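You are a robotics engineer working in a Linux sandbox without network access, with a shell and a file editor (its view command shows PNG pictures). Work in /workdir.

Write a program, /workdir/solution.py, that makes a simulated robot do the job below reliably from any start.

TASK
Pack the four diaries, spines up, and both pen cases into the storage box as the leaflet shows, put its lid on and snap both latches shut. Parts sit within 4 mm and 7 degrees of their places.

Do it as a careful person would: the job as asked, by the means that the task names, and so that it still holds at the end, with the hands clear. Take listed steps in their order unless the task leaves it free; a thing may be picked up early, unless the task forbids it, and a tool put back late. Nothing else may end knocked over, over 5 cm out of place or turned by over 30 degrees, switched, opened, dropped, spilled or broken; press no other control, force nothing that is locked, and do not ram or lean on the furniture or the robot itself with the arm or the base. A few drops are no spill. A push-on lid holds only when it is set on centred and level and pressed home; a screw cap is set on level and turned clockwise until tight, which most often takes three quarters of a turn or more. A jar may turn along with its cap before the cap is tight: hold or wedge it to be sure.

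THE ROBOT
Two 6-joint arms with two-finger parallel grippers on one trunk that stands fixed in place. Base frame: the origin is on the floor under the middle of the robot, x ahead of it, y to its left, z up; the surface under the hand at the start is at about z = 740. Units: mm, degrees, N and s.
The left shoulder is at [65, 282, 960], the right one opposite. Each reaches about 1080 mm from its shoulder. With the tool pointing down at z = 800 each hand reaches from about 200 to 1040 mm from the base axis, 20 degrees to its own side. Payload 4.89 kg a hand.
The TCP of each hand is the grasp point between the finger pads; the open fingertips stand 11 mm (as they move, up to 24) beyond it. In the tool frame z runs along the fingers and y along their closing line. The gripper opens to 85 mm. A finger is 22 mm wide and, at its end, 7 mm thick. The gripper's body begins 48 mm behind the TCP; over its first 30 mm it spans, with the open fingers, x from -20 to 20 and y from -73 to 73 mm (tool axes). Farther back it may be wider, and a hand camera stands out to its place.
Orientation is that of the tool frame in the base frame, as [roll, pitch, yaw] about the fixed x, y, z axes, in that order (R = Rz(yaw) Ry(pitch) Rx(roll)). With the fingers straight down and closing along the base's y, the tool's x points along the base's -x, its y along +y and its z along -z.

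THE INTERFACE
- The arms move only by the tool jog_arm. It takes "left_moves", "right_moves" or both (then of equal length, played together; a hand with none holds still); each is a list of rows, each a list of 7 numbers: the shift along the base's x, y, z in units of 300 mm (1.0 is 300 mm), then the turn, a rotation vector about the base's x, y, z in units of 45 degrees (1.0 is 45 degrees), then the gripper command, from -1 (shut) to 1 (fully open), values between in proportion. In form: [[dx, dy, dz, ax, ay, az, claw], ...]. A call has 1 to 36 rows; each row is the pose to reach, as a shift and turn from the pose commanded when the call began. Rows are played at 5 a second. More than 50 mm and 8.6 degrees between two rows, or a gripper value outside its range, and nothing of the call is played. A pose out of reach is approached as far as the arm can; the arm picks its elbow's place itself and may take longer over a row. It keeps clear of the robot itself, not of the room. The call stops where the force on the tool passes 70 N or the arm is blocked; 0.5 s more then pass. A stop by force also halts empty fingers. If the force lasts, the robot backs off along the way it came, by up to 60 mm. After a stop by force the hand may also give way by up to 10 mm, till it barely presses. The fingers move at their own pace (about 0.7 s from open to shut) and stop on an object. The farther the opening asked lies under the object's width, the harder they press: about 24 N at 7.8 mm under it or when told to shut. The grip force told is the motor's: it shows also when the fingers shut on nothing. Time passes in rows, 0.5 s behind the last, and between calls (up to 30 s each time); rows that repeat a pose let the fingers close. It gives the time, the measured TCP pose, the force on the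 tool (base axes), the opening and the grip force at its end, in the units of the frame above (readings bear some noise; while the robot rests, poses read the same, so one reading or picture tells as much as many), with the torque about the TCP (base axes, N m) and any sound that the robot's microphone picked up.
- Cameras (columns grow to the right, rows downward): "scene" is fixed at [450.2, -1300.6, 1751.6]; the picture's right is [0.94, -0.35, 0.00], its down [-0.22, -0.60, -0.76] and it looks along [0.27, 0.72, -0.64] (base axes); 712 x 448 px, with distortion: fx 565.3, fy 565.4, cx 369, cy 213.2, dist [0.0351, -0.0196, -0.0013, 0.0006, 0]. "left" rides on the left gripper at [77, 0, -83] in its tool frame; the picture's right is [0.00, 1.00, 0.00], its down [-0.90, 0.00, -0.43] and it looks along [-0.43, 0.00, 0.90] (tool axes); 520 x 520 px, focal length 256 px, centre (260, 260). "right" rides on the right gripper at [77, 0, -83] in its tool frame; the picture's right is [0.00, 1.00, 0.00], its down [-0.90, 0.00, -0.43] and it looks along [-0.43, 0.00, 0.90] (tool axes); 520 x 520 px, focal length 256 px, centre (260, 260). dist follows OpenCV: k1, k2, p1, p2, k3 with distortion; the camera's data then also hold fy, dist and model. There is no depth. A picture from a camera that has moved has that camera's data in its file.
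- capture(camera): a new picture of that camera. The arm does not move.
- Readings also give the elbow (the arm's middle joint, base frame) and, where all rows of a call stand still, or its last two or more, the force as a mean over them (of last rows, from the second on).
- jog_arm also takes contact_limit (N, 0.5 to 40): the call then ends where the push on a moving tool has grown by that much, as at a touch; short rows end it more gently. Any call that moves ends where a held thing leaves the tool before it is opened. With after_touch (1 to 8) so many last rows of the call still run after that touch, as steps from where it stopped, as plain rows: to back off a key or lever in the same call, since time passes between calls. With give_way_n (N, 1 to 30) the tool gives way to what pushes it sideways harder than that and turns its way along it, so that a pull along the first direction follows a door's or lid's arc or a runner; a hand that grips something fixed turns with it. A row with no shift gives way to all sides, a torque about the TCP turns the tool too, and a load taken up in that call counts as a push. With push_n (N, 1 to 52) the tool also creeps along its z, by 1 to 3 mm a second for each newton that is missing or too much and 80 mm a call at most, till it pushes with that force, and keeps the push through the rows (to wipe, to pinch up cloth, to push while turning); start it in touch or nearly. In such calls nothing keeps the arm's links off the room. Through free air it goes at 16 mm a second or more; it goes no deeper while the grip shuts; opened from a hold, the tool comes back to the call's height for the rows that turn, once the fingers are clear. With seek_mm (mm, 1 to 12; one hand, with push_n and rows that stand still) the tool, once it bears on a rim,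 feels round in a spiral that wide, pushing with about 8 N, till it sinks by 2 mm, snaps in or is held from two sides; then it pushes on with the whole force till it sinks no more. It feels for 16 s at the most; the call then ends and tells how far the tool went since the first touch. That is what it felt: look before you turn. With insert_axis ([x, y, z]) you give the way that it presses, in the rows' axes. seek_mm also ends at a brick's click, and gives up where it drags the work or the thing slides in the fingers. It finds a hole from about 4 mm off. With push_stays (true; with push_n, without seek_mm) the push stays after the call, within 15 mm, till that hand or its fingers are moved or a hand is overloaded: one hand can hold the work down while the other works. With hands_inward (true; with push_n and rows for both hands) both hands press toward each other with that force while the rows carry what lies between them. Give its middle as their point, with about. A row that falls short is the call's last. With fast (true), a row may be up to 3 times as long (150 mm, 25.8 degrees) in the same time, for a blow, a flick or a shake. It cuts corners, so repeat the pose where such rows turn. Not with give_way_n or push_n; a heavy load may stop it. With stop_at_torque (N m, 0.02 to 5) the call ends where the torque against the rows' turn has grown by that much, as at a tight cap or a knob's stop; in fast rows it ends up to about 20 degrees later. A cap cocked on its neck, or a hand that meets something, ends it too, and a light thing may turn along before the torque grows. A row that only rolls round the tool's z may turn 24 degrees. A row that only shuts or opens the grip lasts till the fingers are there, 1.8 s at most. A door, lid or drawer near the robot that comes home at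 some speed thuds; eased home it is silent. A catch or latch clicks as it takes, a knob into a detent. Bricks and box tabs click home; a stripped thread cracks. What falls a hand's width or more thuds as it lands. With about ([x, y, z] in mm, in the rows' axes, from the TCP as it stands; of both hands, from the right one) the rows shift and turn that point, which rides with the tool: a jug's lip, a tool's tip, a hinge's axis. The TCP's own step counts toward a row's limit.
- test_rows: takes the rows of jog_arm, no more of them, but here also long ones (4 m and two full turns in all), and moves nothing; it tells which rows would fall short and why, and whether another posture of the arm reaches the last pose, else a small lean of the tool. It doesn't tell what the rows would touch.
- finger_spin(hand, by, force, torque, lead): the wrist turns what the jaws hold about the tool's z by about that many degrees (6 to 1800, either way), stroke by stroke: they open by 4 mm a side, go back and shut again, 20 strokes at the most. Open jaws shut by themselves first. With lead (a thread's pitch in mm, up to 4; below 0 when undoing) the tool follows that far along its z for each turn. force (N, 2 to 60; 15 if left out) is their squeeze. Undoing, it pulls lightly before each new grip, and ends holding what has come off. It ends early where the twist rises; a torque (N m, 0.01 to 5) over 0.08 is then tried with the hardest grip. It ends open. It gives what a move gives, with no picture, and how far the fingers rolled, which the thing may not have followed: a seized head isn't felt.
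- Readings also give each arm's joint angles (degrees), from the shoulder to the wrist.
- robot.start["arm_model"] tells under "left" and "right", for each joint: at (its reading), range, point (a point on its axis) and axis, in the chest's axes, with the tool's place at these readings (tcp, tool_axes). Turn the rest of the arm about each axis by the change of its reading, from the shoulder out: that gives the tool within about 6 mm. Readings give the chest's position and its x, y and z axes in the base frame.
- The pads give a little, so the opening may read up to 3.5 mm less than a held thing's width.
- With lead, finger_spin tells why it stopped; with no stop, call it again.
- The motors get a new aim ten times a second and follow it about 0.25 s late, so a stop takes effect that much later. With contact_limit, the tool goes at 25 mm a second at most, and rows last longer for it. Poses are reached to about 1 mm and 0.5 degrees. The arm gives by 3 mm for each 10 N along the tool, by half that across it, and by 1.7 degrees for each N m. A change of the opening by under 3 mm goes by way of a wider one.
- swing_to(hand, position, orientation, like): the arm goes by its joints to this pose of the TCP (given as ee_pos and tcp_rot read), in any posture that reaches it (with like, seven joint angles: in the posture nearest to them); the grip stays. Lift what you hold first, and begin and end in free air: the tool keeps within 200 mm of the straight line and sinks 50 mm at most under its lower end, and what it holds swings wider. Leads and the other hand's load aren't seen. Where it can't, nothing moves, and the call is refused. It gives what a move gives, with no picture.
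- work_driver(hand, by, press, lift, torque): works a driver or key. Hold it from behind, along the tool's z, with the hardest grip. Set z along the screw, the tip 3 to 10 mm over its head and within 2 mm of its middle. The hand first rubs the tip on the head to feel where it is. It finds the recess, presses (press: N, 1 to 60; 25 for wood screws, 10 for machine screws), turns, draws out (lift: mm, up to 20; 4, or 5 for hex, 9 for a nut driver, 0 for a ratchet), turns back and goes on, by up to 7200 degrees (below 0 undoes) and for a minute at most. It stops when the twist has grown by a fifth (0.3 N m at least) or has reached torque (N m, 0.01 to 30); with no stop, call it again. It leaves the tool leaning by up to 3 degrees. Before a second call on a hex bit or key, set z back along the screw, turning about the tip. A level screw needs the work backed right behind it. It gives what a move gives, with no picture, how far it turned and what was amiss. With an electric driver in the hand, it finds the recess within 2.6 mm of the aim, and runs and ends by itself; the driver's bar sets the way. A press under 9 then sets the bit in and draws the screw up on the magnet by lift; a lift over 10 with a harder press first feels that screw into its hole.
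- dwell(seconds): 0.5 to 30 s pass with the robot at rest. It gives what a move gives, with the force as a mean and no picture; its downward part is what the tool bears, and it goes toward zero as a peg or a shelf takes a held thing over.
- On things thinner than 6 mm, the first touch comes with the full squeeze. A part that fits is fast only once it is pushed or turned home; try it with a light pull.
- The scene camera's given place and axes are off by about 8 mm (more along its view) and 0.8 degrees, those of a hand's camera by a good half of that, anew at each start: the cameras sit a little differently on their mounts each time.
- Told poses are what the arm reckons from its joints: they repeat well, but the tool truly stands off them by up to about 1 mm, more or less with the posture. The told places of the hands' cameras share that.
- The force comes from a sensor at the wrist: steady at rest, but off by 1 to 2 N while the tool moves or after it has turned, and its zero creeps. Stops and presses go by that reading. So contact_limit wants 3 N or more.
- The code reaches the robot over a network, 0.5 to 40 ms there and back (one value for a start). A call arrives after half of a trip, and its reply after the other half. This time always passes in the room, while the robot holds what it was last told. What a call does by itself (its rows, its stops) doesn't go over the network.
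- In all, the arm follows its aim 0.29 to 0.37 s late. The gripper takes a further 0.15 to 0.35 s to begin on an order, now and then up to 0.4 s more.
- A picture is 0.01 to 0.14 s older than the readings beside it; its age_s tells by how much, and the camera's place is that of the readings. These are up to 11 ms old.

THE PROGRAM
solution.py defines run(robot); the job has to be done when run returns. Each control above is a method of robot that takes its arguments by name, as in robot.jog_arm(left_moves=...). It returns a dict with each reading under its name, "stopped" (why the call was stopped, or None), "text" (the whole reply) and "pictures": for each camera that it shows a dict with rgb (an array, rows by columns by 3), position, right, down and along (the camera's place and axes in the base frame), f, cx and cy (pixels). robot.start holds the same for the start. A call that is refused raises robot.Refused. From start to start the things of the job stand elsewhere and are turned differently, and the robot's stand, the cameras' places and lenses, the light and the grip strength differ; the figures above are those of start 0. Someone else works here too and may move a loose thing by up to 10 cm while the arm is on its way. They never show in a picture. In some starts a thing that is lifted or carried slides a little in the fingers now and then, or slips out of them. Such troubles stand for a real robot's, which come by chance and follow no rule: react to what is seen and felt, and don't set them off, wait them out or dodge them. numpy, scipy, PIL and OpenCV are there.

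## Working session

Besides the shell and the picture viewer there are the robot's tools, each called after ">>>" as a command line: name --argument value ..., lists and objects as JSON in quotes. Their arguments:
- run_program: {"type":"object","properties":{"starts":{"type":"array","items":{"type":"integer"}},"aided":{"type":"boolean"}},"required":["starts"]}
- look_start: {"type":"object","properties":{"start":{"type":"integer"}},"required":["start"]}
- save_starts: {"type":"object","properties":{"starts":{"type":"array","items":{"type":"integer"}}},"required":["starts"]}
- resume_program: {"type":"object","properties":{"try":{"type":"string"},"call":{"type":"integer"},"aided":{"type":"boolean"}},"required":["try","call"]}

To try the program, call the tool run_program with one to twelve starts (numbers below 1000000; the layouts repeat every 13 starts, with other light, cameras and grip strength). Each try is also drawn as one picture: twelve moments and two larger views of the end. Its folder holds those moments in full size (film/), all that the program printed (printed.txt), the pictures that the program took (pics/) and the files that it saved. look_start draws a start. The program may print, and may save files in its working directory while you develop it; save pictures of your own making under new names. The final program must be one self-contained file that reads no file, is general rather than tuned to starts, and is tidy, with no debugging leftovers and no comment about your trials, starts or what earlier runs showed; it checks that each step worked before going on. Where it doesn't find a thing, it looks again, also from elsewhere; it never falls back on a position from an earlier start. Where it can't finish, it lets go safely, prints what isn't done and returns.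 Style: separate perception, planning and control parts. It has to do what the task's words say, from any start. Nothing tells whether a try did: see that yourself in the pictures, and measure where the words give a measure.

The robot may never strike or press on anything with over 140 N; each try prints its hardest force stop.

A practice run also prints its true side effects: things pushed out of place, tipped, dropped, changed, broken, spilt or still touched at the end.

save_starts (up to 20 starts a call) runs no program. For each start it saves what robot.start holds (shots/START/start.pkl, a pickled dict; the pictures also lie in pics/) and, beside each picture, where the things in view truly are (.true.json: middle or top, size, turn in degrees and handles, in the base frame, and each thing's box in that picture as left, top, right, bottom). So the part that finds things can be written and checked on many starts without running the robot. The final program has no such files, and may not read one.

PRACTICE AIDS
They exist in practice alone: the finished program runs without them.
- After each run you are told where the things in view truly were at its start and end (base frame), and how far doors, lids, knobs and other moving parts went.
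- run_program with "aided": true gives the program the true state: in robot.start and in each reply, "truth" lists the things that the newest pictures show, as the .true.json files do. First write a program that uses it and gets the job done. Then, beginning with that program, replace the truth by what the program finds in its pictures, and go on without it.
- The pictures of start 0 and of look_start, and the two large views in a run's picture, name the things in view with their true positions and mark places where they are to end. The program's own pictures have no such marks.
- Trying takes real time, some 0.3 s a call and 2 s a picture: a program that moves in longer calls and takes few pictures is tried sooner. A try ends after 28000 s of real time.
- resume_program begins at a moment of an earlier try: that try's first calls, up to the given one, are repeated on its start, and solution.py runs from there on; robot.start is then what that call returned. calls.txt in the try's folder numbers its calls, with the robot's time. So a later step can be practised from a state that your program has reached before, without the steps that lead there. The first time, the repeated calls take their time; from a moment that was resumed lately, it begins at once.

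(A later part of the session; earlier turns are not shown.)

```bash
cd /workdir/dev; cat src/f_job.py
```

```text
# ======================================================================================
# Control: looking
# ======================================================================================

LOOKOUTS = [np.array([x, y]) for x in (830, 950, 720) for y in (-200, 100, -620, 300, -800)]


def other_side(side):
    return next(other for other in SIDES if other != side)


class Workplace:
    """Both hands, and what is known about the table: moves the cameras to keep that up to date."""

    def __init__(self, robot):
        self.hands = {side: Hand(robot, side) for side in SIDES}
        self.scene = Scene()

    def park(self, side):
        if not close(self.hands[side].pose, parking(side), 10, 5):
            self.hands[side].travel(self.scene, parking(side))

    def alone(self, side):
        """This hand, with the other one out of its way."""
        self.park(other_side(side))
        return self.hands[side]

    def view_of(self, hand, target, distance, turn=0.0, slope=0.0):
        tool = viewpoint(self.scene, hand.side, target, distance, turn, slope)
        if tool is None:
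            raise Trouble(f"the {hand.side} camera can't be brought over {np.round(target[:2])}")
        hand.travel(self.scene, tool)
        if hand.opening < 85:
            hand.grip(85)
        return hand.look()

    def overviews(self, poses=()):
        """Views from above: first of these poses, each from two sides, then of the whole table."""
        near = ((pose[:2, 3], turn) for pose in poses for turn in (0, 90))
        for target, turn in itertools.chain(near, zip(LOOKOUTS, itertools.repeat(0))):
            hand = self.alone("left" if target[1] > -30 else "right")
            yield self.view_of(hand, np.append(target, TABLE), 520 - turn, turn)

    def calibrate_cameras(self):
        """Finds the box, how each camera sits on its hand, and which end of the box is which."""
        self.scene = Scene()
        for hand in self.hands.values():
            hand.mount = hand.told_mount.copy()
        for first in self.overviews():
            rough = find_box(first, (), None, FREE)
            if rough.good(0.7, 100):
                break
        else:
            raise Trouble("the box is nowhere to be seen")
        self.scene.box = frame(*rough.pose[:2, 3], TABLE, yaw=heading(rough.pose))
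        for side in ("right", "left"):
            hand, middle = self.alone(side), self.scene.box[:3, 3] + (0, 0, 80)
            views = [first] if first.mount is hand.mount else [
                self.view_of(hand, middle + (0, 150 * SIDES[side], 0), 440)]
            views += [self.view_of(hand, middle, *way)
                      for way in ((330, -115, 0), (300, 0, 25), (290, 115, 0))]
            box, misses = calibrate(views, self.scene.box)
            trace_note("calibration", None, str(np.round(misses, 2).tolist()), rib_contrast(views, box))
            if max(misses) > 0.8:
                raise Trouble(f"the {side} camera's views of the box do not agree")
            self.scene.box = box if rib_contrast(views, box) > 0 else box @ frame(yaw=180)

    def see_box(self, view, held=()):
        """Takes the box's pose from this view; tells whether it is about where it was."""
        result = find_box(view, [*self.scene.blocks(), *held], self.scene.box)
        if result.good(0.5, 20):
            self.scene = self.scene.with_box(result.pose)
        return result.good(0.5, 20)

    def see(self, view, thing):
        """Takes a thing's pose from this view; tells whether it is about where it was."""
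        pose = find_thing(view, thing, self.scene.without(thing).blocks(), self.scene.places[thing])
        if pose is not None:
            self.scene.record(thing, pose)
        return pose is not None

    def seek_box(self, views, held=()):
        """Finds the box in the first of the views that shows it, and returns that view."""
        known = self.scene
        for view in views:
            if known.lid_is_on():
                lid = known.places[LID]
                found = find_thing(view, LID, (), lid, 200, 45)
                if found is not None:
                    self.scene = known.with_box(found @ inv(lid) @ known.box)
                    return view
            elif self.see_box(view, held):
                return view
            else:
                rough = find_box(view, held)
                self.scene = known.with_box(facing(rough.pose, known.box))
                if rough.found >= 60 and self.see_box(view, held):
                    return view
                self.scene = known
        raise Trouble("the box is nowhere to be seen")

    def look_at_box(self):
        return self.seek_box(self.overviews([self.scene.box]))

    def seek(self, things):
        """Looks for these things where they were last seen, then all over the table."""
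        missing = list(things)
        for view in self.overviews(self.scene.places[thing] for thing in things
                                   if thing in missing and thing in self.scene.places):
            for thing in list(missing):
                if not (thing in self.scene.places and self.see(view, thing)):
                    pose = find_anywhere(view, thing, self.scene)
                    if pose is None:
                        continue
                    self.scene.record(thing, pose)
                missing.remove(thing)
            if not missing:
                return
        raise Trouble(f"not seen standing anywhere: {', '.join(thing.name for thing in missing)}")

    def survey(self):
        """Looks afresh at everything that is not under the lid."""
        self.look_at_box()
        if not self.scene.lid_is_on():
            self.seek((*PARTS, LID))


# ======================================================================================
# Control: carrying
# ======================================================================================

class Mover:
    """Takes one thing up and sets it down again."""

    def __init__(self, work, thing):
        self.work, self.thing = work, thing
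        self.hand = self.grip = None

    def run(self):
        work, thing = self.work, self.thing
        carry = self.approach()
        place = work.scene.places[thing]
        try:
            self.take(place, carry.dock)
            if not self.shift(place, carry.goal):
                self.lift(place, carry.dock)
                self.put(carry.goal)
        except Trouble:
            self.let_go()
            raise

    @property
    def pose(self):
        """Of the thing in the fingers."""
        return self.hand.pose @ inv(self.grip)

    def over(self, tool):
        return hovering(self.hand.side, tool, 160 if self.thing is LID else 85)

    def holding(self):
        return self.hand.opening == 0 and -4.5 < self.hand.width - self.thing.grip < 2

    def check_hold(self):
        if not self.holding():
            raise Trouble(f"the {self.thing.name} is not in the fingers")

    def approach(self):
        """Hovers over the thing, as often as it turns out to stand elsewhere."""
        work, thing = self.work, self.thing
        for _ in range(4):
            carry, place = plan_carry(work.scene, thing), work.scene.places[thing]
            if carry is None:
                raise Trouble(f"no hand can carry the {thing.name} from where it is")
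            self.hand, self.grip = work.alone(carry.side), carry.grip
            self.hand.travel(work.scene, self.over(carry.dock.meeting(thing, place, carry.grip)))
            if not work.see(self.hand.look(), thing):
                work.survey()
            elif close(place, work.scene.places[thing], 3.5, 1.5):
                return carry
        raise Trouble(f"the {thing.name} is not where it was seen before")

    def take(self, place, dock):
        thing, hand = self.thing, self.hand
        meeting = dock.meeting(thing, place, self.grip)
        hand.grip(thing.grip + dock.spare)
        if hand.follow([self.over(meeting), meeting], 5, 2, contact_limit=6):
            raise Trouble(f"the fingers met something on their way down to the {thing.name}")
        if dock.tilt:
            hand.grip(thing.grip + 3)
            hand.move([place @ dock.offset(thing) @ self.grip], 3)
        hand.grip(0)
        self.check_hold()
        self.work.scene = self.work.scene.without(thing)

    def shift(self, place, goal):
        """Sets a thing right that is nearly at its goal, without lifting it out."""
        scene, dock = self.work.scene, self.docking(goal)
        if dock is None or not close(place, scene.at(goal), 9, 4):
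            return False
        seat = scene.at(goal) @ dock.offset(self.thing) @ self.grip
        self.hand.follow(frame(z=7) @ [self.hand.pose, seat], 2, 1, contact_limit=12)
        return self.seat(goal, dock)

    def lift(self, place, dock):
        hand = self.hand
        top = carried_above(hand.side, self.thing, place @ dock.offset(self.thing), self.grip)
        stopped = hand.follow([part_way(hand.pose, top, 40)], 5, 2, contact_limit=15)
        self.check_hold()
        if stopped:
            raise Trouble(f"the {self.thing.name} caught on something")
        hand.move([top], 15, 4)

    def side_views(self):
        """Views of the box by the other hand, which keeps its distance."""
        work = self.work
        for slope, distance in ((55, 500), (42, 560)):
            yield work.view_of(work.hands[other_side(self.hand.side)],
                               work.scene.box[:3, 3] + (0, 0, 100), distance, 0, slope)

    def inspect(self, with_box):
        """Measures how the thing sits in the fingers and, if asked, where the box is."""
        self.check_hold()
        views = [self.hand.look()]
        if self.thing is LID and with_box:
            views.append(next(self.side_views()))
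        grip = find_in_hand(views, self.thing, self.hand.pose, self.grip)
        if grip is not None:
            self.grip = grip
        if with_box:
            self.work.seek_box(itertools.chain(views[-1:], self.side_views()),
                               [solid(self.thing, self.pose)])

    def docking(self, spot):
        """The dock for setting the thing down at this spot as it sits in the fingers, or None."""
        scene = self.work.scene
        docks, costs = best_docks(scene, self.hand.side, self.thing, scene.at(spot),
                                  self.grip[None], False)
        return docks[0] if np.isfinite(costs[0]) else None

    def put(self, goal):
        """Sets the thing down at the goal or, failing that, at the nearest spot where it can wait."""
        scene = self.work.scene
        spots = sorted(spare_spots(scene, self.thing),
                       key=lambda spot: sum(apart(scene.at(spot), scene.at(goal))))
        tries = ((spot, aside) for spot in (goal, *spots) for aside in (0, 3, -3)
                 if self.docking(spot))
        if not any(self.lower(spot, aside) for spot, aside in itertools.islice(tries, 7)):
            raise Trouble(f"the {self.thing.name} can't be set down")

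    def lower(self, spot, aside):
        """One try, with a fresh look at each stage; it ends let go, or lifted clear again."""
        work, thing = self.work, self.thing
        hand, dock, stage = work.alone(self.hand.side), self.docking(spot), 0

        def way():
            return way_down(hand.side, thing, work.scene.at(spot) @ frame(x=aside), dock, self.grip)

        hand.travel(work.scene, way()[0], load_points(thing, self.grip))
        for _ in range(6):
            self.inspect(spot.in_box)
            dock = self.docking(spot)
            if dock is None:
                break
            top, mouth, _ = way()
            if not close(hand.pose, (top, mouth)[stage], 22, 12):
                self.rise()
                work.alone(hand.side).travel(work.scene, top, load_points(thing, self.grip))
                stage = 0
            elif stage == 0:
                if hand.follow([top, mouth], 5, 1.5, contact_limit=6):
                    break
                stage = 1
            else:
                if not hand.follow([mouth], 2, 1, contact_limit=6) and self.seat(spot, dock):
                    return True
                break
        self.rise()
        return False

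    def rise(self):
        self.check_hold()
        if self.pose[2, 3] < CARRY_HEIGHT:
            self.hand.move([carried_above(self.hand.side, self.thing, self.pose, self.grip)], 10, 3)

    def seat(self, spot, dock):
        """Lowers the thing till it bears and lets go, unless it was stopped too high up."""
        thing, hand, place = self.thing, self.hand, self.work.scene.at(spot)
        seated = place @ dock.offset(thing)
        seat = seated @ self.grip
        stopped = (hand.follow([frame(z=7) @ seat], 5, 1.5, contact_limit=6)
                   or hand.follow([frame(z=-5) @ seat], 1.2, 1, contact_limit=4.5))
        limit = 4.5 if thing is LID else 11
        if self.pose[2, 3] - seated[2, 3] > limit:
            self.inspect(False)
        self.check_hold()
        trace_note("seat", thing, inv(seated) @ self.pose, (bool(stopped), dock.tilt, dock.rise))
        if self.pose[2, 3] - seated[2, 3] > limit:
            return False
        hand.grip(thing.grip + dock.spare)
        self.work.scene.places[thing] = place
        hand.move([self.over(hand.pose)], 8, 3)
        return True

    def let_go(self):
        """Frees the hand after a failed step: what it still holds is lowered till it bears."""
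        hand = self.hand
        if self.holding():
            hand.follow([frame(z=TABLE - 5 - self.pose[2, 3]) @ hand.pose], 4, contact_limit=5)
            hand.grip(self.thing.grip + 7)
        self.work.scene.places.setdefault(self.thing, self.work.scene.under(self.thing, self.pose))
        hand.withdraw()


# ======================================================================================
# Control: the job
# ======================================================================================

class Job:
    def __init__(self, robot):
        self.work = Workplace(robot)

    def steps(self):
        """What is to be done, in order."""
        yield "finding the box", self.work.calibrate_cameras
        yield "finding the parts and the lid", functools.partial(self.work.seek, (*PARTS, LID))
        yield "bringing the box within reach", self.bring_box_near
        for part in PARTS:
            yield f"packing the {part.name}", functools.partial(self.place, part)
        yield "checking the packed box", self.check_packing
        yield "putting the lid on", functools.partial(self.place, LID)
        yield "shutting the first latch", functools.partial(self.shut_latch, 1)
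        yield "shutting the second latch", functools.partial(self.shut_latch, -1)

    def insist(self, name, step):
        """Does a step, and after trouble looks round and starts it again."""
        for attempt in range(4):
            try:
                if attempt and self.work.scene.places:
                    self.work.survey()
                step()
                return True
            except Trouble as trouble:
                print(f"While {name}: {trouble}.")
                trace_note("TROUBLE", None, str(trouble), None)
        return False

    def do(self):
        """Returns the steps that are left undone."""
        steps = list(self.steps())
        while steps and self.insist(*steps[0]):
            steps.pop(0)
        for side, hand in self.work.hands.items():
            try:
                hand.withdraw()
                self.work.park(side)
            except Trouble as trouble:
                print(f"While withdrawing: {trouble}.")
        return [name for name, _ in steps]

    def bring_box_near(self):
        """Drags the box a little where a latch or a slot is out of reach."""
        work, bearable = self.work, 6
        for _ in range(4):
            drag, box = plan_drag(work.scene, bearable), work.scene.box
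            if drag is None:
                return
            side, tools = drag
            hand = work.alone(side)
            hand.travel(work.scene, hovering(side, tools[0], 120))
            work.seek_box(itertools.chain([hand.look()], work.overviews([box])))
            if not close(box, work.scene.box, 3, 1):
                continue
            hand.grip(22)
            if not hand.follow([hovering(side, tools[0], 30), tools[0]], 5, 2, contact_limit=6):
                hand.grip(0)
                hand.follow(tools[1:], 3, 1.5, contact_limit=25)
                hand.grip(22)
            hand.withdraw()
            work.look_at_box()
            bearable = 8

    def place(self, thing):
        """Carries the thing home, by way of other spots if need be, and sees that it is there."""
        work = self.work
        for tolerance in (2.6, 2.6, 2.6, 2.6, 3.2):
            if work.scene.is_home(thing, tolerance):
                return
            mover = Mover(work, thing)
            mover.run()
            view = mover.hand.look()
            if work.scene.in_box(work.scene.places[thing]):
                work.see_box(next(mover.side_views()) if thing is LID else view)
            if not work.see(view, thing):
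                work.seek([thing])
                work.look_at_box()
        if not work.scene.is_home(thing, 3.6):
            raise Trouble(f"the {thing.name} does not stay in its place")

    def check_packing(self):
        """Sees all parts in the box once more before the lid hides them."""
        work = self.work
        view = work.look_at_box()
        doubtful = [part for part in PARTS if not work.see(view, part)]
        if doubtful:
            work.seek(doubtful)
        for part in PARTS:
            if not work.scene.is_home(part, 3.6):
                self.place(part)

    def shut_latch(self, end):
        """Works the latch till it has clicked and is seen shut, or twice is seen shut."""
        work, sightings = self.work, 0
        work.look_at_box()
        for _ in range(3):
            side = self.stroke(end, lift_stroke)
            clicked = work.hands[self.stroke(end, press_stroke, side)].clicked
            seen = latch_is_shut(work.look_at_box(), work.scene.hinge(end))
            sightings += seen
            if seen and (clicked or sightings > 1):
                work.scene.shut |= {end}
                return
        raise Trouble("the latch does not snap")

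    def stroke(self, end, shape, prefer=None):
        """Makes a stroke at a latch, gently; returns the side that made it."""
        work = self.work
        stroke = plan_stroke(work.scene, end, shape, prefer)
        if stroke is None:
            raise Trouble("the latch is out of reach")
        hand, tools = work.alone(stroke.side), work.scene.hinge(end) @ stroke.tools
        hand.clicked = False
        hand.grip(0)
        if apart(hand.pose, tools[0])[0] > 100:
            hand.travel(work.scene, hovering(hand.side, tools[0], 80))
        hand.travel(work.scene, tools[0], contact_limit=8)
        stopped = hand.follow(tools[1:-1], 2.5, 2, contact_limit=9)
        trace_note("stroke", None, (end, hand.side, round(float(stroke.cost), 1)), (bool(stopped), hand.clicked))
        hand.follow([tools[-1] @ inv(tools[-2]) @ hand.pose], 5, contact_limit=12)
        return hand.side


def run(robot):
    undone = Job(robot).do()
    print(f"Not done: {', '.join(undone)}." if undone else "The box is packed and latched.")
```

```bash
cd /workdir/dev; cat src/b_see.py src/b_things.py
```

```text
# ======================================================================================
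# Perception: fitting outlines to pictures
# ======================================================================================

# How far a fit may move a pose, by the arguments of frame().
FLAT = dict(x=10, y=10, yaw=10)
FREE = dict(x=10, y=10, z=10, roll=10, tilt=10, yaw=10)
IN_FINGERS = dict(x=0.3, y=8, z=8, roll=8, yaw=0.1)


def told_mount(picture, tool):
    """The camera's pose in the tool frame, as the robot tells it."""
    camera = np.eye(4)
    camera[:3] = np.column_stack([picture[key] for key in ("right", "down", "along", "position")])
    return inv(tool) @ camera


class View:
    """A hand camera's picture, balanced so that its typical grey is (1, 1, 1)."""

    def __init__(self, picture, mount, tool, opening):
        self.mount, self.tool = mount, tool
        self.focal, self.centre = picture["f"], np.array([picture["cx"], picture["cy"]]) - 0.5
        rgb = np.asarray(picture["rgb"], np.float32) + 4
        self.open = self.beside_gripper(rgb.shape[:2], opening)
        pixels = rgb[self.open][::7]
        cast = np.median(pixels / pixels.mean(axis=1, keepdims=True), axis=0)
        self.colour = rgb / (cast * np.median(pixels))
        self.grey = np.log(self.colour.mean(axis=2))

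    @property
    def camera(self):
        return self.tool @ self.mount

    def project(self, points):
        local = transform(inv(self.camera), points)
        return local[..., :2] / np.maximum(local[..., 2:], 1.0) * self.focal + self.centre

    def beside_gripper(self, shape, opening):
        """The pixels that show neither the gripper nor the picture's border."""
        mask = np.zeros(shape, np.uint8)
        body = self.project(transform(self.tool, [(19, 0, -49)]))[0, 1]
        mask[4:min(int(body), shape[0] - 4), 4:-4] = 1
        balls = gripper_balls(opening)
        corners = combinations((-1, 1), (-1, 1), (-1, 1)).T
        for sign in (1, -1):
            finger = balls[(sign * balls[:, 1] > 0) & (balls[:, 3] < 10), None]
            hull = (finger[..., :3] + (finger[..., 3:] + 1) * corners).reshape(-1, 3)
            pixels = self.project(transform(self.tool, hull)).astype(np.int32)
            cv2.fillConvexPoly(mask, cv2.convexHull(pixels), 0)
        return mask > 0

    def sample(self, image, points):
        pixels = self.project(points)
        return map_coordinates(image, [pixels[..., 1], pixels[..., 0]], float, order=1)

    def shows(self, points, blocks=()):
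        """Which points are in the picture, hidden neither by the gripper nor by a block."""
        seen = self.sample(self.open, points) > 0.99
        for pose, half in blocks:
            eye = (inv(pose) @ self.camera)[:3, 3]
            rays = transform(inv(pose), points) - eye + 1e-9
            crossings = np.sort([(-half - 1 - eye) / rays, (half + 1 - eye) / rays], axis=0)
            enters, leaves = crossings[0].max(axis=-1), crossings[1].min(axis=-1)
            seen &= (enters > leaves) | (enters > 1) | (leaves < 0)
        return seen

    def likeness(self, hue):
        """How much of a hue each pixel holds; for None, how white it is."""
        angles = np.radians((hue or 0) - np.array([0, 120, 240], np.float32))
        along, across = self.colour @ np.cos(angles), self.colour @ np.sin(angles)
        if hue is None:
            return np.maximum(self.colour.mean(axis=2) - 2 * np.hypot(along, across) - 0.6, 0)
        return np.maximum(along - 1.2 * np.abs(across), 0)


@dataclass
class Outline:
    """Points on a thing's lines, in its frame: thin bright lines, or else edges that have
    their bright side to the left of the tangent as seen from above."""
    points: np.ndarray
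    tangents: np.ndarray
    thin: bool = False

    def __add__(self, other):
        return Outline(np.vstack([self.points, other.points]),
                       np.vstack([self.tangents, other.tangents]), self.thin)

    def __getitem__(self, chosen):
        return Outline(self.points[chosen], self.tangents[chosen], self.thin)

    def lowered(self, drop):
        return Outline(self.points - np.multiply.outer(drop, (0, 0, 1)), self.tangents, self.thin)

    def bulged(self, eye, radius):
        """Where edges rounded about these lines turn away from the eye."""
        normals = np.cross(self.tangents, eye - self.points)
        normals /= np.linalg.norm(normals, axis=1, keepdims=True)
        return Outline(self.points + radius * normals, self.tangents)

    def thinned(self, eye, count):
        """So many of its evenly spaced points, picked to look evenly spaced from the eye."""
        rays = self.points - eye
        lengths = np.linalg.norm(np.cross(self.tangents, rays), axis=1) / np.vecdot(rays, rays)
        lengths = np.cumsum(lengths * (1 + np.abs(self.tangents[:, 0])))    # short ends count twice
        return self[np.searchsorted(lengths, (np.arange(count) + 0.5) / count * lengths[-1])]

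    def fronting(self, eye):
        """Which points of a top's outline have the side face under them turned to the eye."""
        return np.vecdot(eye - self.points, np.cross(self.tangents, (0, 0, 1))) > 0


def rounded_rectangle(a, b, radius, height, counts, thin=False):
    """An outline with so many points on each side along x, each side along y and each corner."""
    along_x, along_y, arc = ((np.arange(count) + 0.5) / max(count, 1) for count in counts)
    half = [((a - radius) * (2 * t - 1), -b, 0.0) for t in along_x]
    half += [(a, (b - radius) * (2 * t - 1), math.pi / 2) for t in along_y]
    half += [(a - radius + radius * math.sin(turn), side * (b - radius) - radius * math.cos(turn),
              turn) for side in (-1, 1) for turn in (arc + (side > 0)) * math.pi / 2]
    x, y, turn = np.array(half + [(-x, -y, turn + math.pi) for x, y, turn in half]).T
    return Outline(np.column_stack([x, y, 0 * x + height]),
                   np.column_stack([np.cos(turn), np.sin(turn), 0 * x]), thin)


def line_strengths(view, image, plane, cells, cell, thin):
    """The picture laid onto a plane: for 16 directions, how clearly a line runs through each cell."""
    axis = (np.arange(-2 * cells, 2 * cells + 2) - 0.5) * cell / 2
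    grid = transform(plane, np.dstack(np.meshgrid(axis, axis, 0.0)))
    pixels = view.project(grid).astype(np.float32)
    flat = cv2.remap(image.astype(np.float32), pixels, None, cv2.INTER_LINEAR,
                     borderMode=cv2.BORDER_REPLICATE)
    seen = cv2.remap(view.open.astype(np.float32), pixels, None, cv2.INTER_NEAREST)
    dy, dx = np.gradient(cv2.GaussianBlur(flat, (0, 0), 0.9))
    (dyy, dxy), dxx = np.gradient(dy), np.gradient(dx, axis=1)
    strengths = []
    for turn in np.arange(16) * math.pi / 8:
        nx, ny = -math.sin(turn), math.cos(turn)
        if thin:
            across = nx * nx * dxx + 2 * nx * ny * dxy + ny * ny * dyy
            strength = (-across - np.abs(dxx + dyy - across)) / 0.02
        else:
            strength = (nx * dx + ny * dy - np.abs(ny * dx - nx * dy)) / 0.06
        strength = cv2.dilate(np.tanh(np.maximum(strength, 0)) * seen, np.ones((3, 3)))
        strengths.append(cv2.resize(strength, None, fx=0.5, fy=0.5, interpolation=cv2.INTER_AREA))
    return strengths


def search(view, image, outline, around, reach, swing, count=3):
    """The poses, shifted and turned in the plane of around, at which the outline matches best."""
    cell, step = (4.0, 3.0) if reach > 40 else (2.0, 1.5)
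    span = int(reach / cell)
    rim = int(np.linalg.norm(outline.points[:, :2], axis=1).max() / cell) + 1
    strengths = {z: line_strengths(view, image, around @ frame(z=z), span + rim, cell, outline.thin)
                 for z in np.unique(outline.points[:, 2])}
    yaws = np.arange(-swing, swing + 0.1, step)
    scores = np.zeros((len(yaws), 2 * span + 1, 2 * span + 1), np.float32)
    directions = np.degrees(np.arctan2(outline.tangents[:, 1], outline.tangents[:, 0]))
    for yaw, score in zip(yaws, scores):
        corners = np.round(transform(frame(yaw=yaw), outline.points) / cell).astype(int) + rim
        sectors = np.round((directions + yaw) / 22.5).astype(int) % 16
        for (x, y, _), z, sector in zip(corners, outline.points[:, 2], sectors):
            score += strengths[z][sector][y:y + len(score), x:x + len(score)]
    best, poses = scores.max(axis=0), []
    for _ in range(count):
        y, x = np.unravel_index(best.argmax(), best.shape)
        poses.append(around @ frame((x - span) * cell, (y - span) * cell,
                                    yaw=yaws[scores[:, y, x].argmax()]))
        cv2.circle(best, (int(x), int(y)), 4, 0, -1)
    return poses


@dataclass
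class Marks:
    """Where a picture shows the lines of an outline."""
    view: View
    points: np.ndarray
    pixels: np.ndarray
    across: np.ndarray
    sought: int

    def misses(self, pose):
        return np.vecdot(self.view.project(transform(pose, self.points)) - self.pixels, self.across)


def trace(view, image, outline, pose, window, blocks):
    """Looks for the outline's lines within so many pixels of where this pose puts them.

    In a colour image any change of colour counts as an edge.
    """
    outline = outline[view.shows(transform(pose, outline.points), blocks)]
    pixels = view.project(transform(pose, outline.points))
    along = view.project(transform(pose, outline.points + outline.tangents)) - pixels
    along /= np.linalg.norm(along, axis=1, keepdims=True)
    across = along[:, ::-1] * (1, -1)
    steps = np.arange(-window - 4, window + 4.01, 0.25)
    strip = (pixels[:, None, None] + across[:, None, None] * steps[:, None, None]
             + along[:, None, None] * np.arange(-2, 3)[:, None])
    profiles = np.array([
        map_coordinates(channel, [strip[..., 1], strip[..., 0]], float, order=1, mode="nearest")
        for channel in np.moveaxis(np.atleast_3d(image), 2, 0)]).mean(axis=3)
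    if outline.thin:
        response = -gaussian_filter1d(profiles[0], 4.8, order=2, truncate=6) * 16 / 0.012
    else:
        slopes = gaussian_filter1d(profiles, 4.0, order=1) * 4 / 0.025
        response = slopes[0] if image.ndim == 2 else np.linalg.norm(slopes, axis=0)
    response[:, np.abs(steps) > window] = 0
    offsets = steps[np.argmax(response * (1 - 0.4 * (steps / window)**2), axis=1)]
    found = (response.max(axis=1) > 1) & (np.abs(offsets) < window)
    return Marks(view, outline.points[found], (pixels + across * offsets[:, None])[found],
                 across[found], len(found))


@dataclass
class Fit:
    pose: np.ndarray
    support: float              # share of the lines in sight that were found in their place
    found: int
    doubt: float                # mm or degrees for one pixel of noise, in the worst direction

    def good(self, support=0.6, found=25, doubt=1.5):
        return self.support >= support and self.found >= found and self.doubt <= doubt


def nudge(free, values):
    return frame(**dict(zip(free, values)))


def robust_step(misses, spread, scale):
    """The values that bring most of misses(values) to zero, and how doubtful the worst one is.

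    spread tells how large each value is likely to be; scale, which misses count as outliers.
    """
    start = misses(np.zeros(len(spread)))
    slopes = np.column_stack([misses(0.1 * unit) - start for unit in np.eye(len(spread))]) / 0.1
    values = np.zeros(len(spread))
    for wide in np.geomspace(8, 1, 10):
        weighted = slopes.T / (1 + ((start + slopes @ values) / (wide * scale))**2)
        covariance = inv(weighted @ slopes + np.diag(1.0 / np.square(spread)))
        values = -covariance @ weighted @ start
    return values, math.sqrt(covariance.diagonal().max())


def fit(tracer, pose, free, windows=(4, 2.5, 2)):
    """Refines a pose; tracer(pose, window) gives the marks of one or more pictures."""
    def misses(values):
        moved = pose @ nudge(free, values)
        return np.concatenate([m.misses(moved) for m in marks])

    for window in windows:
        marks = tracer(pose, window)
        values, doubt = robust_step(misses, list(free.values()), window / 5)
        pose = pose @ nudge(free, values)
    found = int((np.abs(misses(())) < 1.0).sum())
    return Fit(pose, found / max(sum(m.sought for m in marks), 1), found, doubt)


# ======================================================================================
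# Perception: the box, the parts and the lid
# ======================================================================================

BOX_OUTLINE = (rounded_rectangle(*FOOT_BEAD, (20, 14, 3), thin=True)
               + rounded_rectangle(*FLANGE_BEAD, (16, 12, 4), thin=True)
               + rounded_rectangle(*TOP_BEAD, (16, 12, 4), thin=True))


def below(view, height):
    """A level frame at this height in the middle of what the view shows."""
    eye, way = view.camera[:3, 3], view.tool[:3, :3] @ (-0.14, 0, 1)
    return frame(*(eye + way * (height - eye[2]) / way[2]))


def best_fit(tracer, poses, free, windows=(4, 2.5, 2)):
    return max((fit(tracer, pose, free, windows) for pose in poses),
               key=lambda result: result.found * result.support)


def find_box(view, blocks, around=None, free=FLAT):
    """The box near a pose or anywhere in the view. Its two ends look alike here."""
    def tracer(pose, window):
        return [trace(view, view.grey, BOX_OUTLINE, pose, window, blocks)]

    if around is None:
        poses = search(view, view.grey, BOX_OUTLINE[::2], below(view, TABLE), 400, 90, 2)
    else:
        poses = [around, *search(view, view.grey, BOX_OUTLINE, around, 24, 6, 1)]
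    if free is FLAT:
        return trace_note("box", None, best_fit(tracer, poses, free), None)
    poses = [pose @ frame(z=height) for pose in poses for height in (-8, 0, 8)]
    return best_fit(tracer, poses, free, (7, 5, 3, 2, 2))


def calibrate(views, box):
    """Finds how a camera sits on its hand from its views of the box, and corrects its mount.

    Returns the box's pose and, for each view, by how many pixels it typically misses that pose.
    """
    def misses(values):
        mount[:] = before @ frame(*values[3:])
        return np.concatenate([m.misses(box @ nudge(FLAT, values[:3])) for m in marks.values()])

    mount, marks = views[0].mount, {}
    for view in views + views:
        alone = find_box(view, (), box, FREE)
        if alone.good(0.7, 60):
            marks[view] = trace(view, view.grey, BOX_OUTLINE, alone.pose, 2, ())
            before = mount.copy()
            values, _ = robust_step(misses, (20, 20, 5, 3, 3, 6, 0.4, 0.4, 0.4), 0.6)
            mount[:] = before @ frame(*values[3:])
            box = box @ nudge(FLAT, values[:3])
    return box, [np.median(np.abs(marks[view].misses(box))) if view in marks else math.inf
                 for view in views]


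def rib_contrast(views, box):
    """How much brighter the ribs' tops are than their places in a box turned half round."""
    tops = combinations(RIBS, (-RIB_ROW - 4, -RIB_ROW + 4, RIB_ROW - 4, RIB_ROW + 4), [BOX_RIBS]).T
    contrasts = []
    for view in views:
        here, there = (transform(pose, tops) for pose in (box, box @ frame(yaw=180)))
        contrast = view.sample(view.grey, here) - view.sample(view.grey, there)
        contrasts += list(contrast[view.shows(here) & view.shows(there)])
    return np.mean(contrasts)


@functools.cache
def top_outline(thing, inset=0.0, spacing=5.0):
    if thing is LID:
        return rounded_rectangle(122.4, 165.4, 40.3, 13.1, (14, 20, 3))
    x, y, z = thing.size
    counts = [round((length - 2 * ROUNDING) / spacing) for length in (x, y)]
    return rounded_rectangle(x / 2 - inset, y / 2 - inset, ROUNDING - inset, z - ROUNDING,
                             (*counts, 0))


@functools.cache
def handle_outline():
    """The edges of the lid's dark, arched strap."""
    reach, foot, arch = 65.3, 14.5, 23.5
    t, across = np.linspace(-0.92, 0.92, 18), np.linspace(-6, 6, 5)
    points = np.vstack([
        np.column_stack([10.3 + 0 * t, reach * t, foot + arch * (1 - 0.85 * t**2 - 0.15 * t**4)]),
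        combinations(across, [reach], [foot]).T])
    tangents = np.vstack([np.column_stack([0 * t, 0 * t - 1, 2 * arch / reach * t]),
                          np.tile((1, 0, 0), (len(across), 1))])
    return Outline(points, tangents) + Outline(points * (-1, -1, 1), tangents * (-1, -1, 1))


def image_of(view, thing):
    return view.colour.mean(axis=2) if thing is LID else view.likeness(thing.hue)


def outline_from(thing, eye):
    """The edges that bound the thing's colour when it is seen from this point in its frame."""
    top, (x, y, z) = top_outline(thing, ROUNDING, 1.0), thing.size
    fronting = top.fronting(eye)
    if thing is LID:
        return top[~fronting] + handle_outline()
    outline = top[~fronting].bulged(eye, ROUNDING)
    end = top[fronting & (np.abs(top.tangents[:, 0]) > 0.5)]
    if abs(eye[1]) < y / 2 + 2:
        return (outline + end.bulged(eye, ROUNDING)).thinned(eye, 80)
    outline += end.lowered((SPINE if thing.size == DIARY else z - ROUNDING) - ROUNDING).bulged(
        eye, ROUNDING)
    for side in (1, -1):
        if side * eye[0] < x / 2 and (thing.size == PEN_CASE or thing.hue is None):
            radius = ROUNDING if thing.size == PEN_CASE else 0.0
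            corner = np.array([side, np.sign(eye[1])]) * (x / 2 - radius, y / 2 - radius)
            points = combinations(*corner[:, None], np.arange(40, z - 6)).T
            outline += Outline(points, 0 * points - (0, 0, np.sign(corner.prod()))).bulged(eye, radius)
    return outline.thinned(eye, 80)


def tracer_of(thing, views, images, blocks):
    def tracer(pose, window):
        return [trace(view, image, outline_from(thing, (inv(pose) @ view.camera)[:3, 3]), pose,
                      window, blocks) for view, image in zip(views, images)]
    return tracer


def filled(view, thing, pose):
    """How strongly the thing's colour fills its top at this pose."""
    x, y, z = thing.size
    points = transform(pose, combinations((-x / 4, x / 4), np.linspace(-0.45, 0.45, 12) * y, [z]).T)
    values = view.sample(image_of(view, thing), points)[view.shows(points)]
    return np.percentile(values, 20) if len(values) else 0.0


def find_thing(view, thing, blocks, around, reach=16, swing=6):
    """The pose of a part or the lid, level at the height of around and near it, or None."""
    image = image_of(view, thing)
    poses = search(view, image, top_outline(thing), around, reach, swing)
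    result = best_fit(tracer_of(thing, [view], [image], blocks), [around, *poses], FLAT)
    least = 0.15 if thing.hue is not None else 0.4
    trace_note("thing", thing, result, filled(view, thing, result.pose))
    return result.pose if result.good(0.72, 26) and filled(view, thing, result.pose) > least else None


def find_anywhere(view, thing, scene):
    """A part or the lid wherever it stands in the view: in or on the box, or beside it."""
    blocks = scene.without(thing).blocks()
    for height in (0.0, LID_SEAT) if thing is LID else (RACK_FLOOR, BOX_FLOOR):
        pose = find_thing(view, thing, (), below(view, TABLE + height), 400, 90)
        if pose is not None and scene.in_box(pose) == (height in (LID_SEAT, BOX_FLOOR)):
            return pose
    return None


def find_in_hand(views, thing, tool, grip):
    """How the held thing sits in the fingers now, as a grip, or None if that can't be made out.

    It can only have sunk or swung between the pads, and most likely it has done neither.
    """
    def change(result):
        moved = inv(expected @ pads) @ result.pose @ pads
        return np.array([2 * moved[1, 3], moved[2, 3], slant(moved)])

    white = thing is not LID and thing.hue is None
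    images = [np.log(view.colour) if white else image_of(view, thing) for view in views]
    tracer, expected = tracer_of(thing, views, images, ()), tool @ inv(grip)
    free, pads = FREE if thing is LID else IN_FINGERS, frame(*grip[:3, 3] + 14 * grip[:3, 2])
    results = [fit(tracer, expected, free)]
    if results[0].support < 0.92:
        z, roll = combinations((0, -5, -11), (0, -4, 4, -9, 9, -15, 15, -22, 22))
        results += [fit(tracer, pose, free, (7, 5, 2.5, 2))
                    for pose in expected @ pads @ frame(z=z, roll=roll) @ inv(pads)]
    result = max(results, key=lambda result: result.support * min(result.found / 40, 1)
                 - 0.006 * np.linalg.norm(change(result)))
    trace_note("hand", thing, result, inv(expected) @ result.pose)
    if not result.good(0.6, 25, 6):
        return None
    if thing is LID:
        return inv(result.pose) @ tool
    if (np.abs(change(result)) < (4, 2.5, 2.5)).all():
        return grip
    slid = inv(expected) @ result.pose
    roll = math.degrees(math.atan2(slid[2, 1], slid[2, 2]))
    return inv(frame(0, slid[1, 3], slid[2, 3], roll)) @ grip


def latch_is_shut(view, hinge):
    """Whether the latch's beige lip shows on the white lid's border."""
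    warmth = (view.colour[..., 0] - view.colour[..., 2]) / view.colour.mean(axis=2)
    lip, lid = (transform(hinge, combinations([inward], range(-32, 33, 4), [22.5]).T)
                for inward in (-8.5, -32))
    contrast = np.median(view.sample(warmth, lip) - view.sample(warmth, lid))
    trace_note("latch", None, round(contrast, 3), None)
    return view.shows(lip).all() and contrast > 0.06


def plainness(views, diary, pose, blocks):
    """For the covers at -x and +x, the share of the places in sight that have the spine's hue."""
    x, y, z = diary.size
    shares = []
    for side in (-1, 1):
        points = transform(pose, combinations([side * x / 2], np.linspace(-0.4, 0.4, 25) * y,
                                              np.linspace(0.5, 0.88, 8) * z).T)
        hits = []
        for view in views:
            eye = (inv(pose) @ view.camera)[:3, 3]
            if side * eye[0] - x / 2 > 0.25 * (eye[2] - z):
                purity = view.likeness(diary.hue) / view.colour.mean(axis=2)
                hits += list(view.sample(purity, points[view.shows(points, blocks)]))
        shares.append((round(np.median(hits), 2), round(np.std(hits), 2)) if len(hits) > 30 else None)
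    return shares
```

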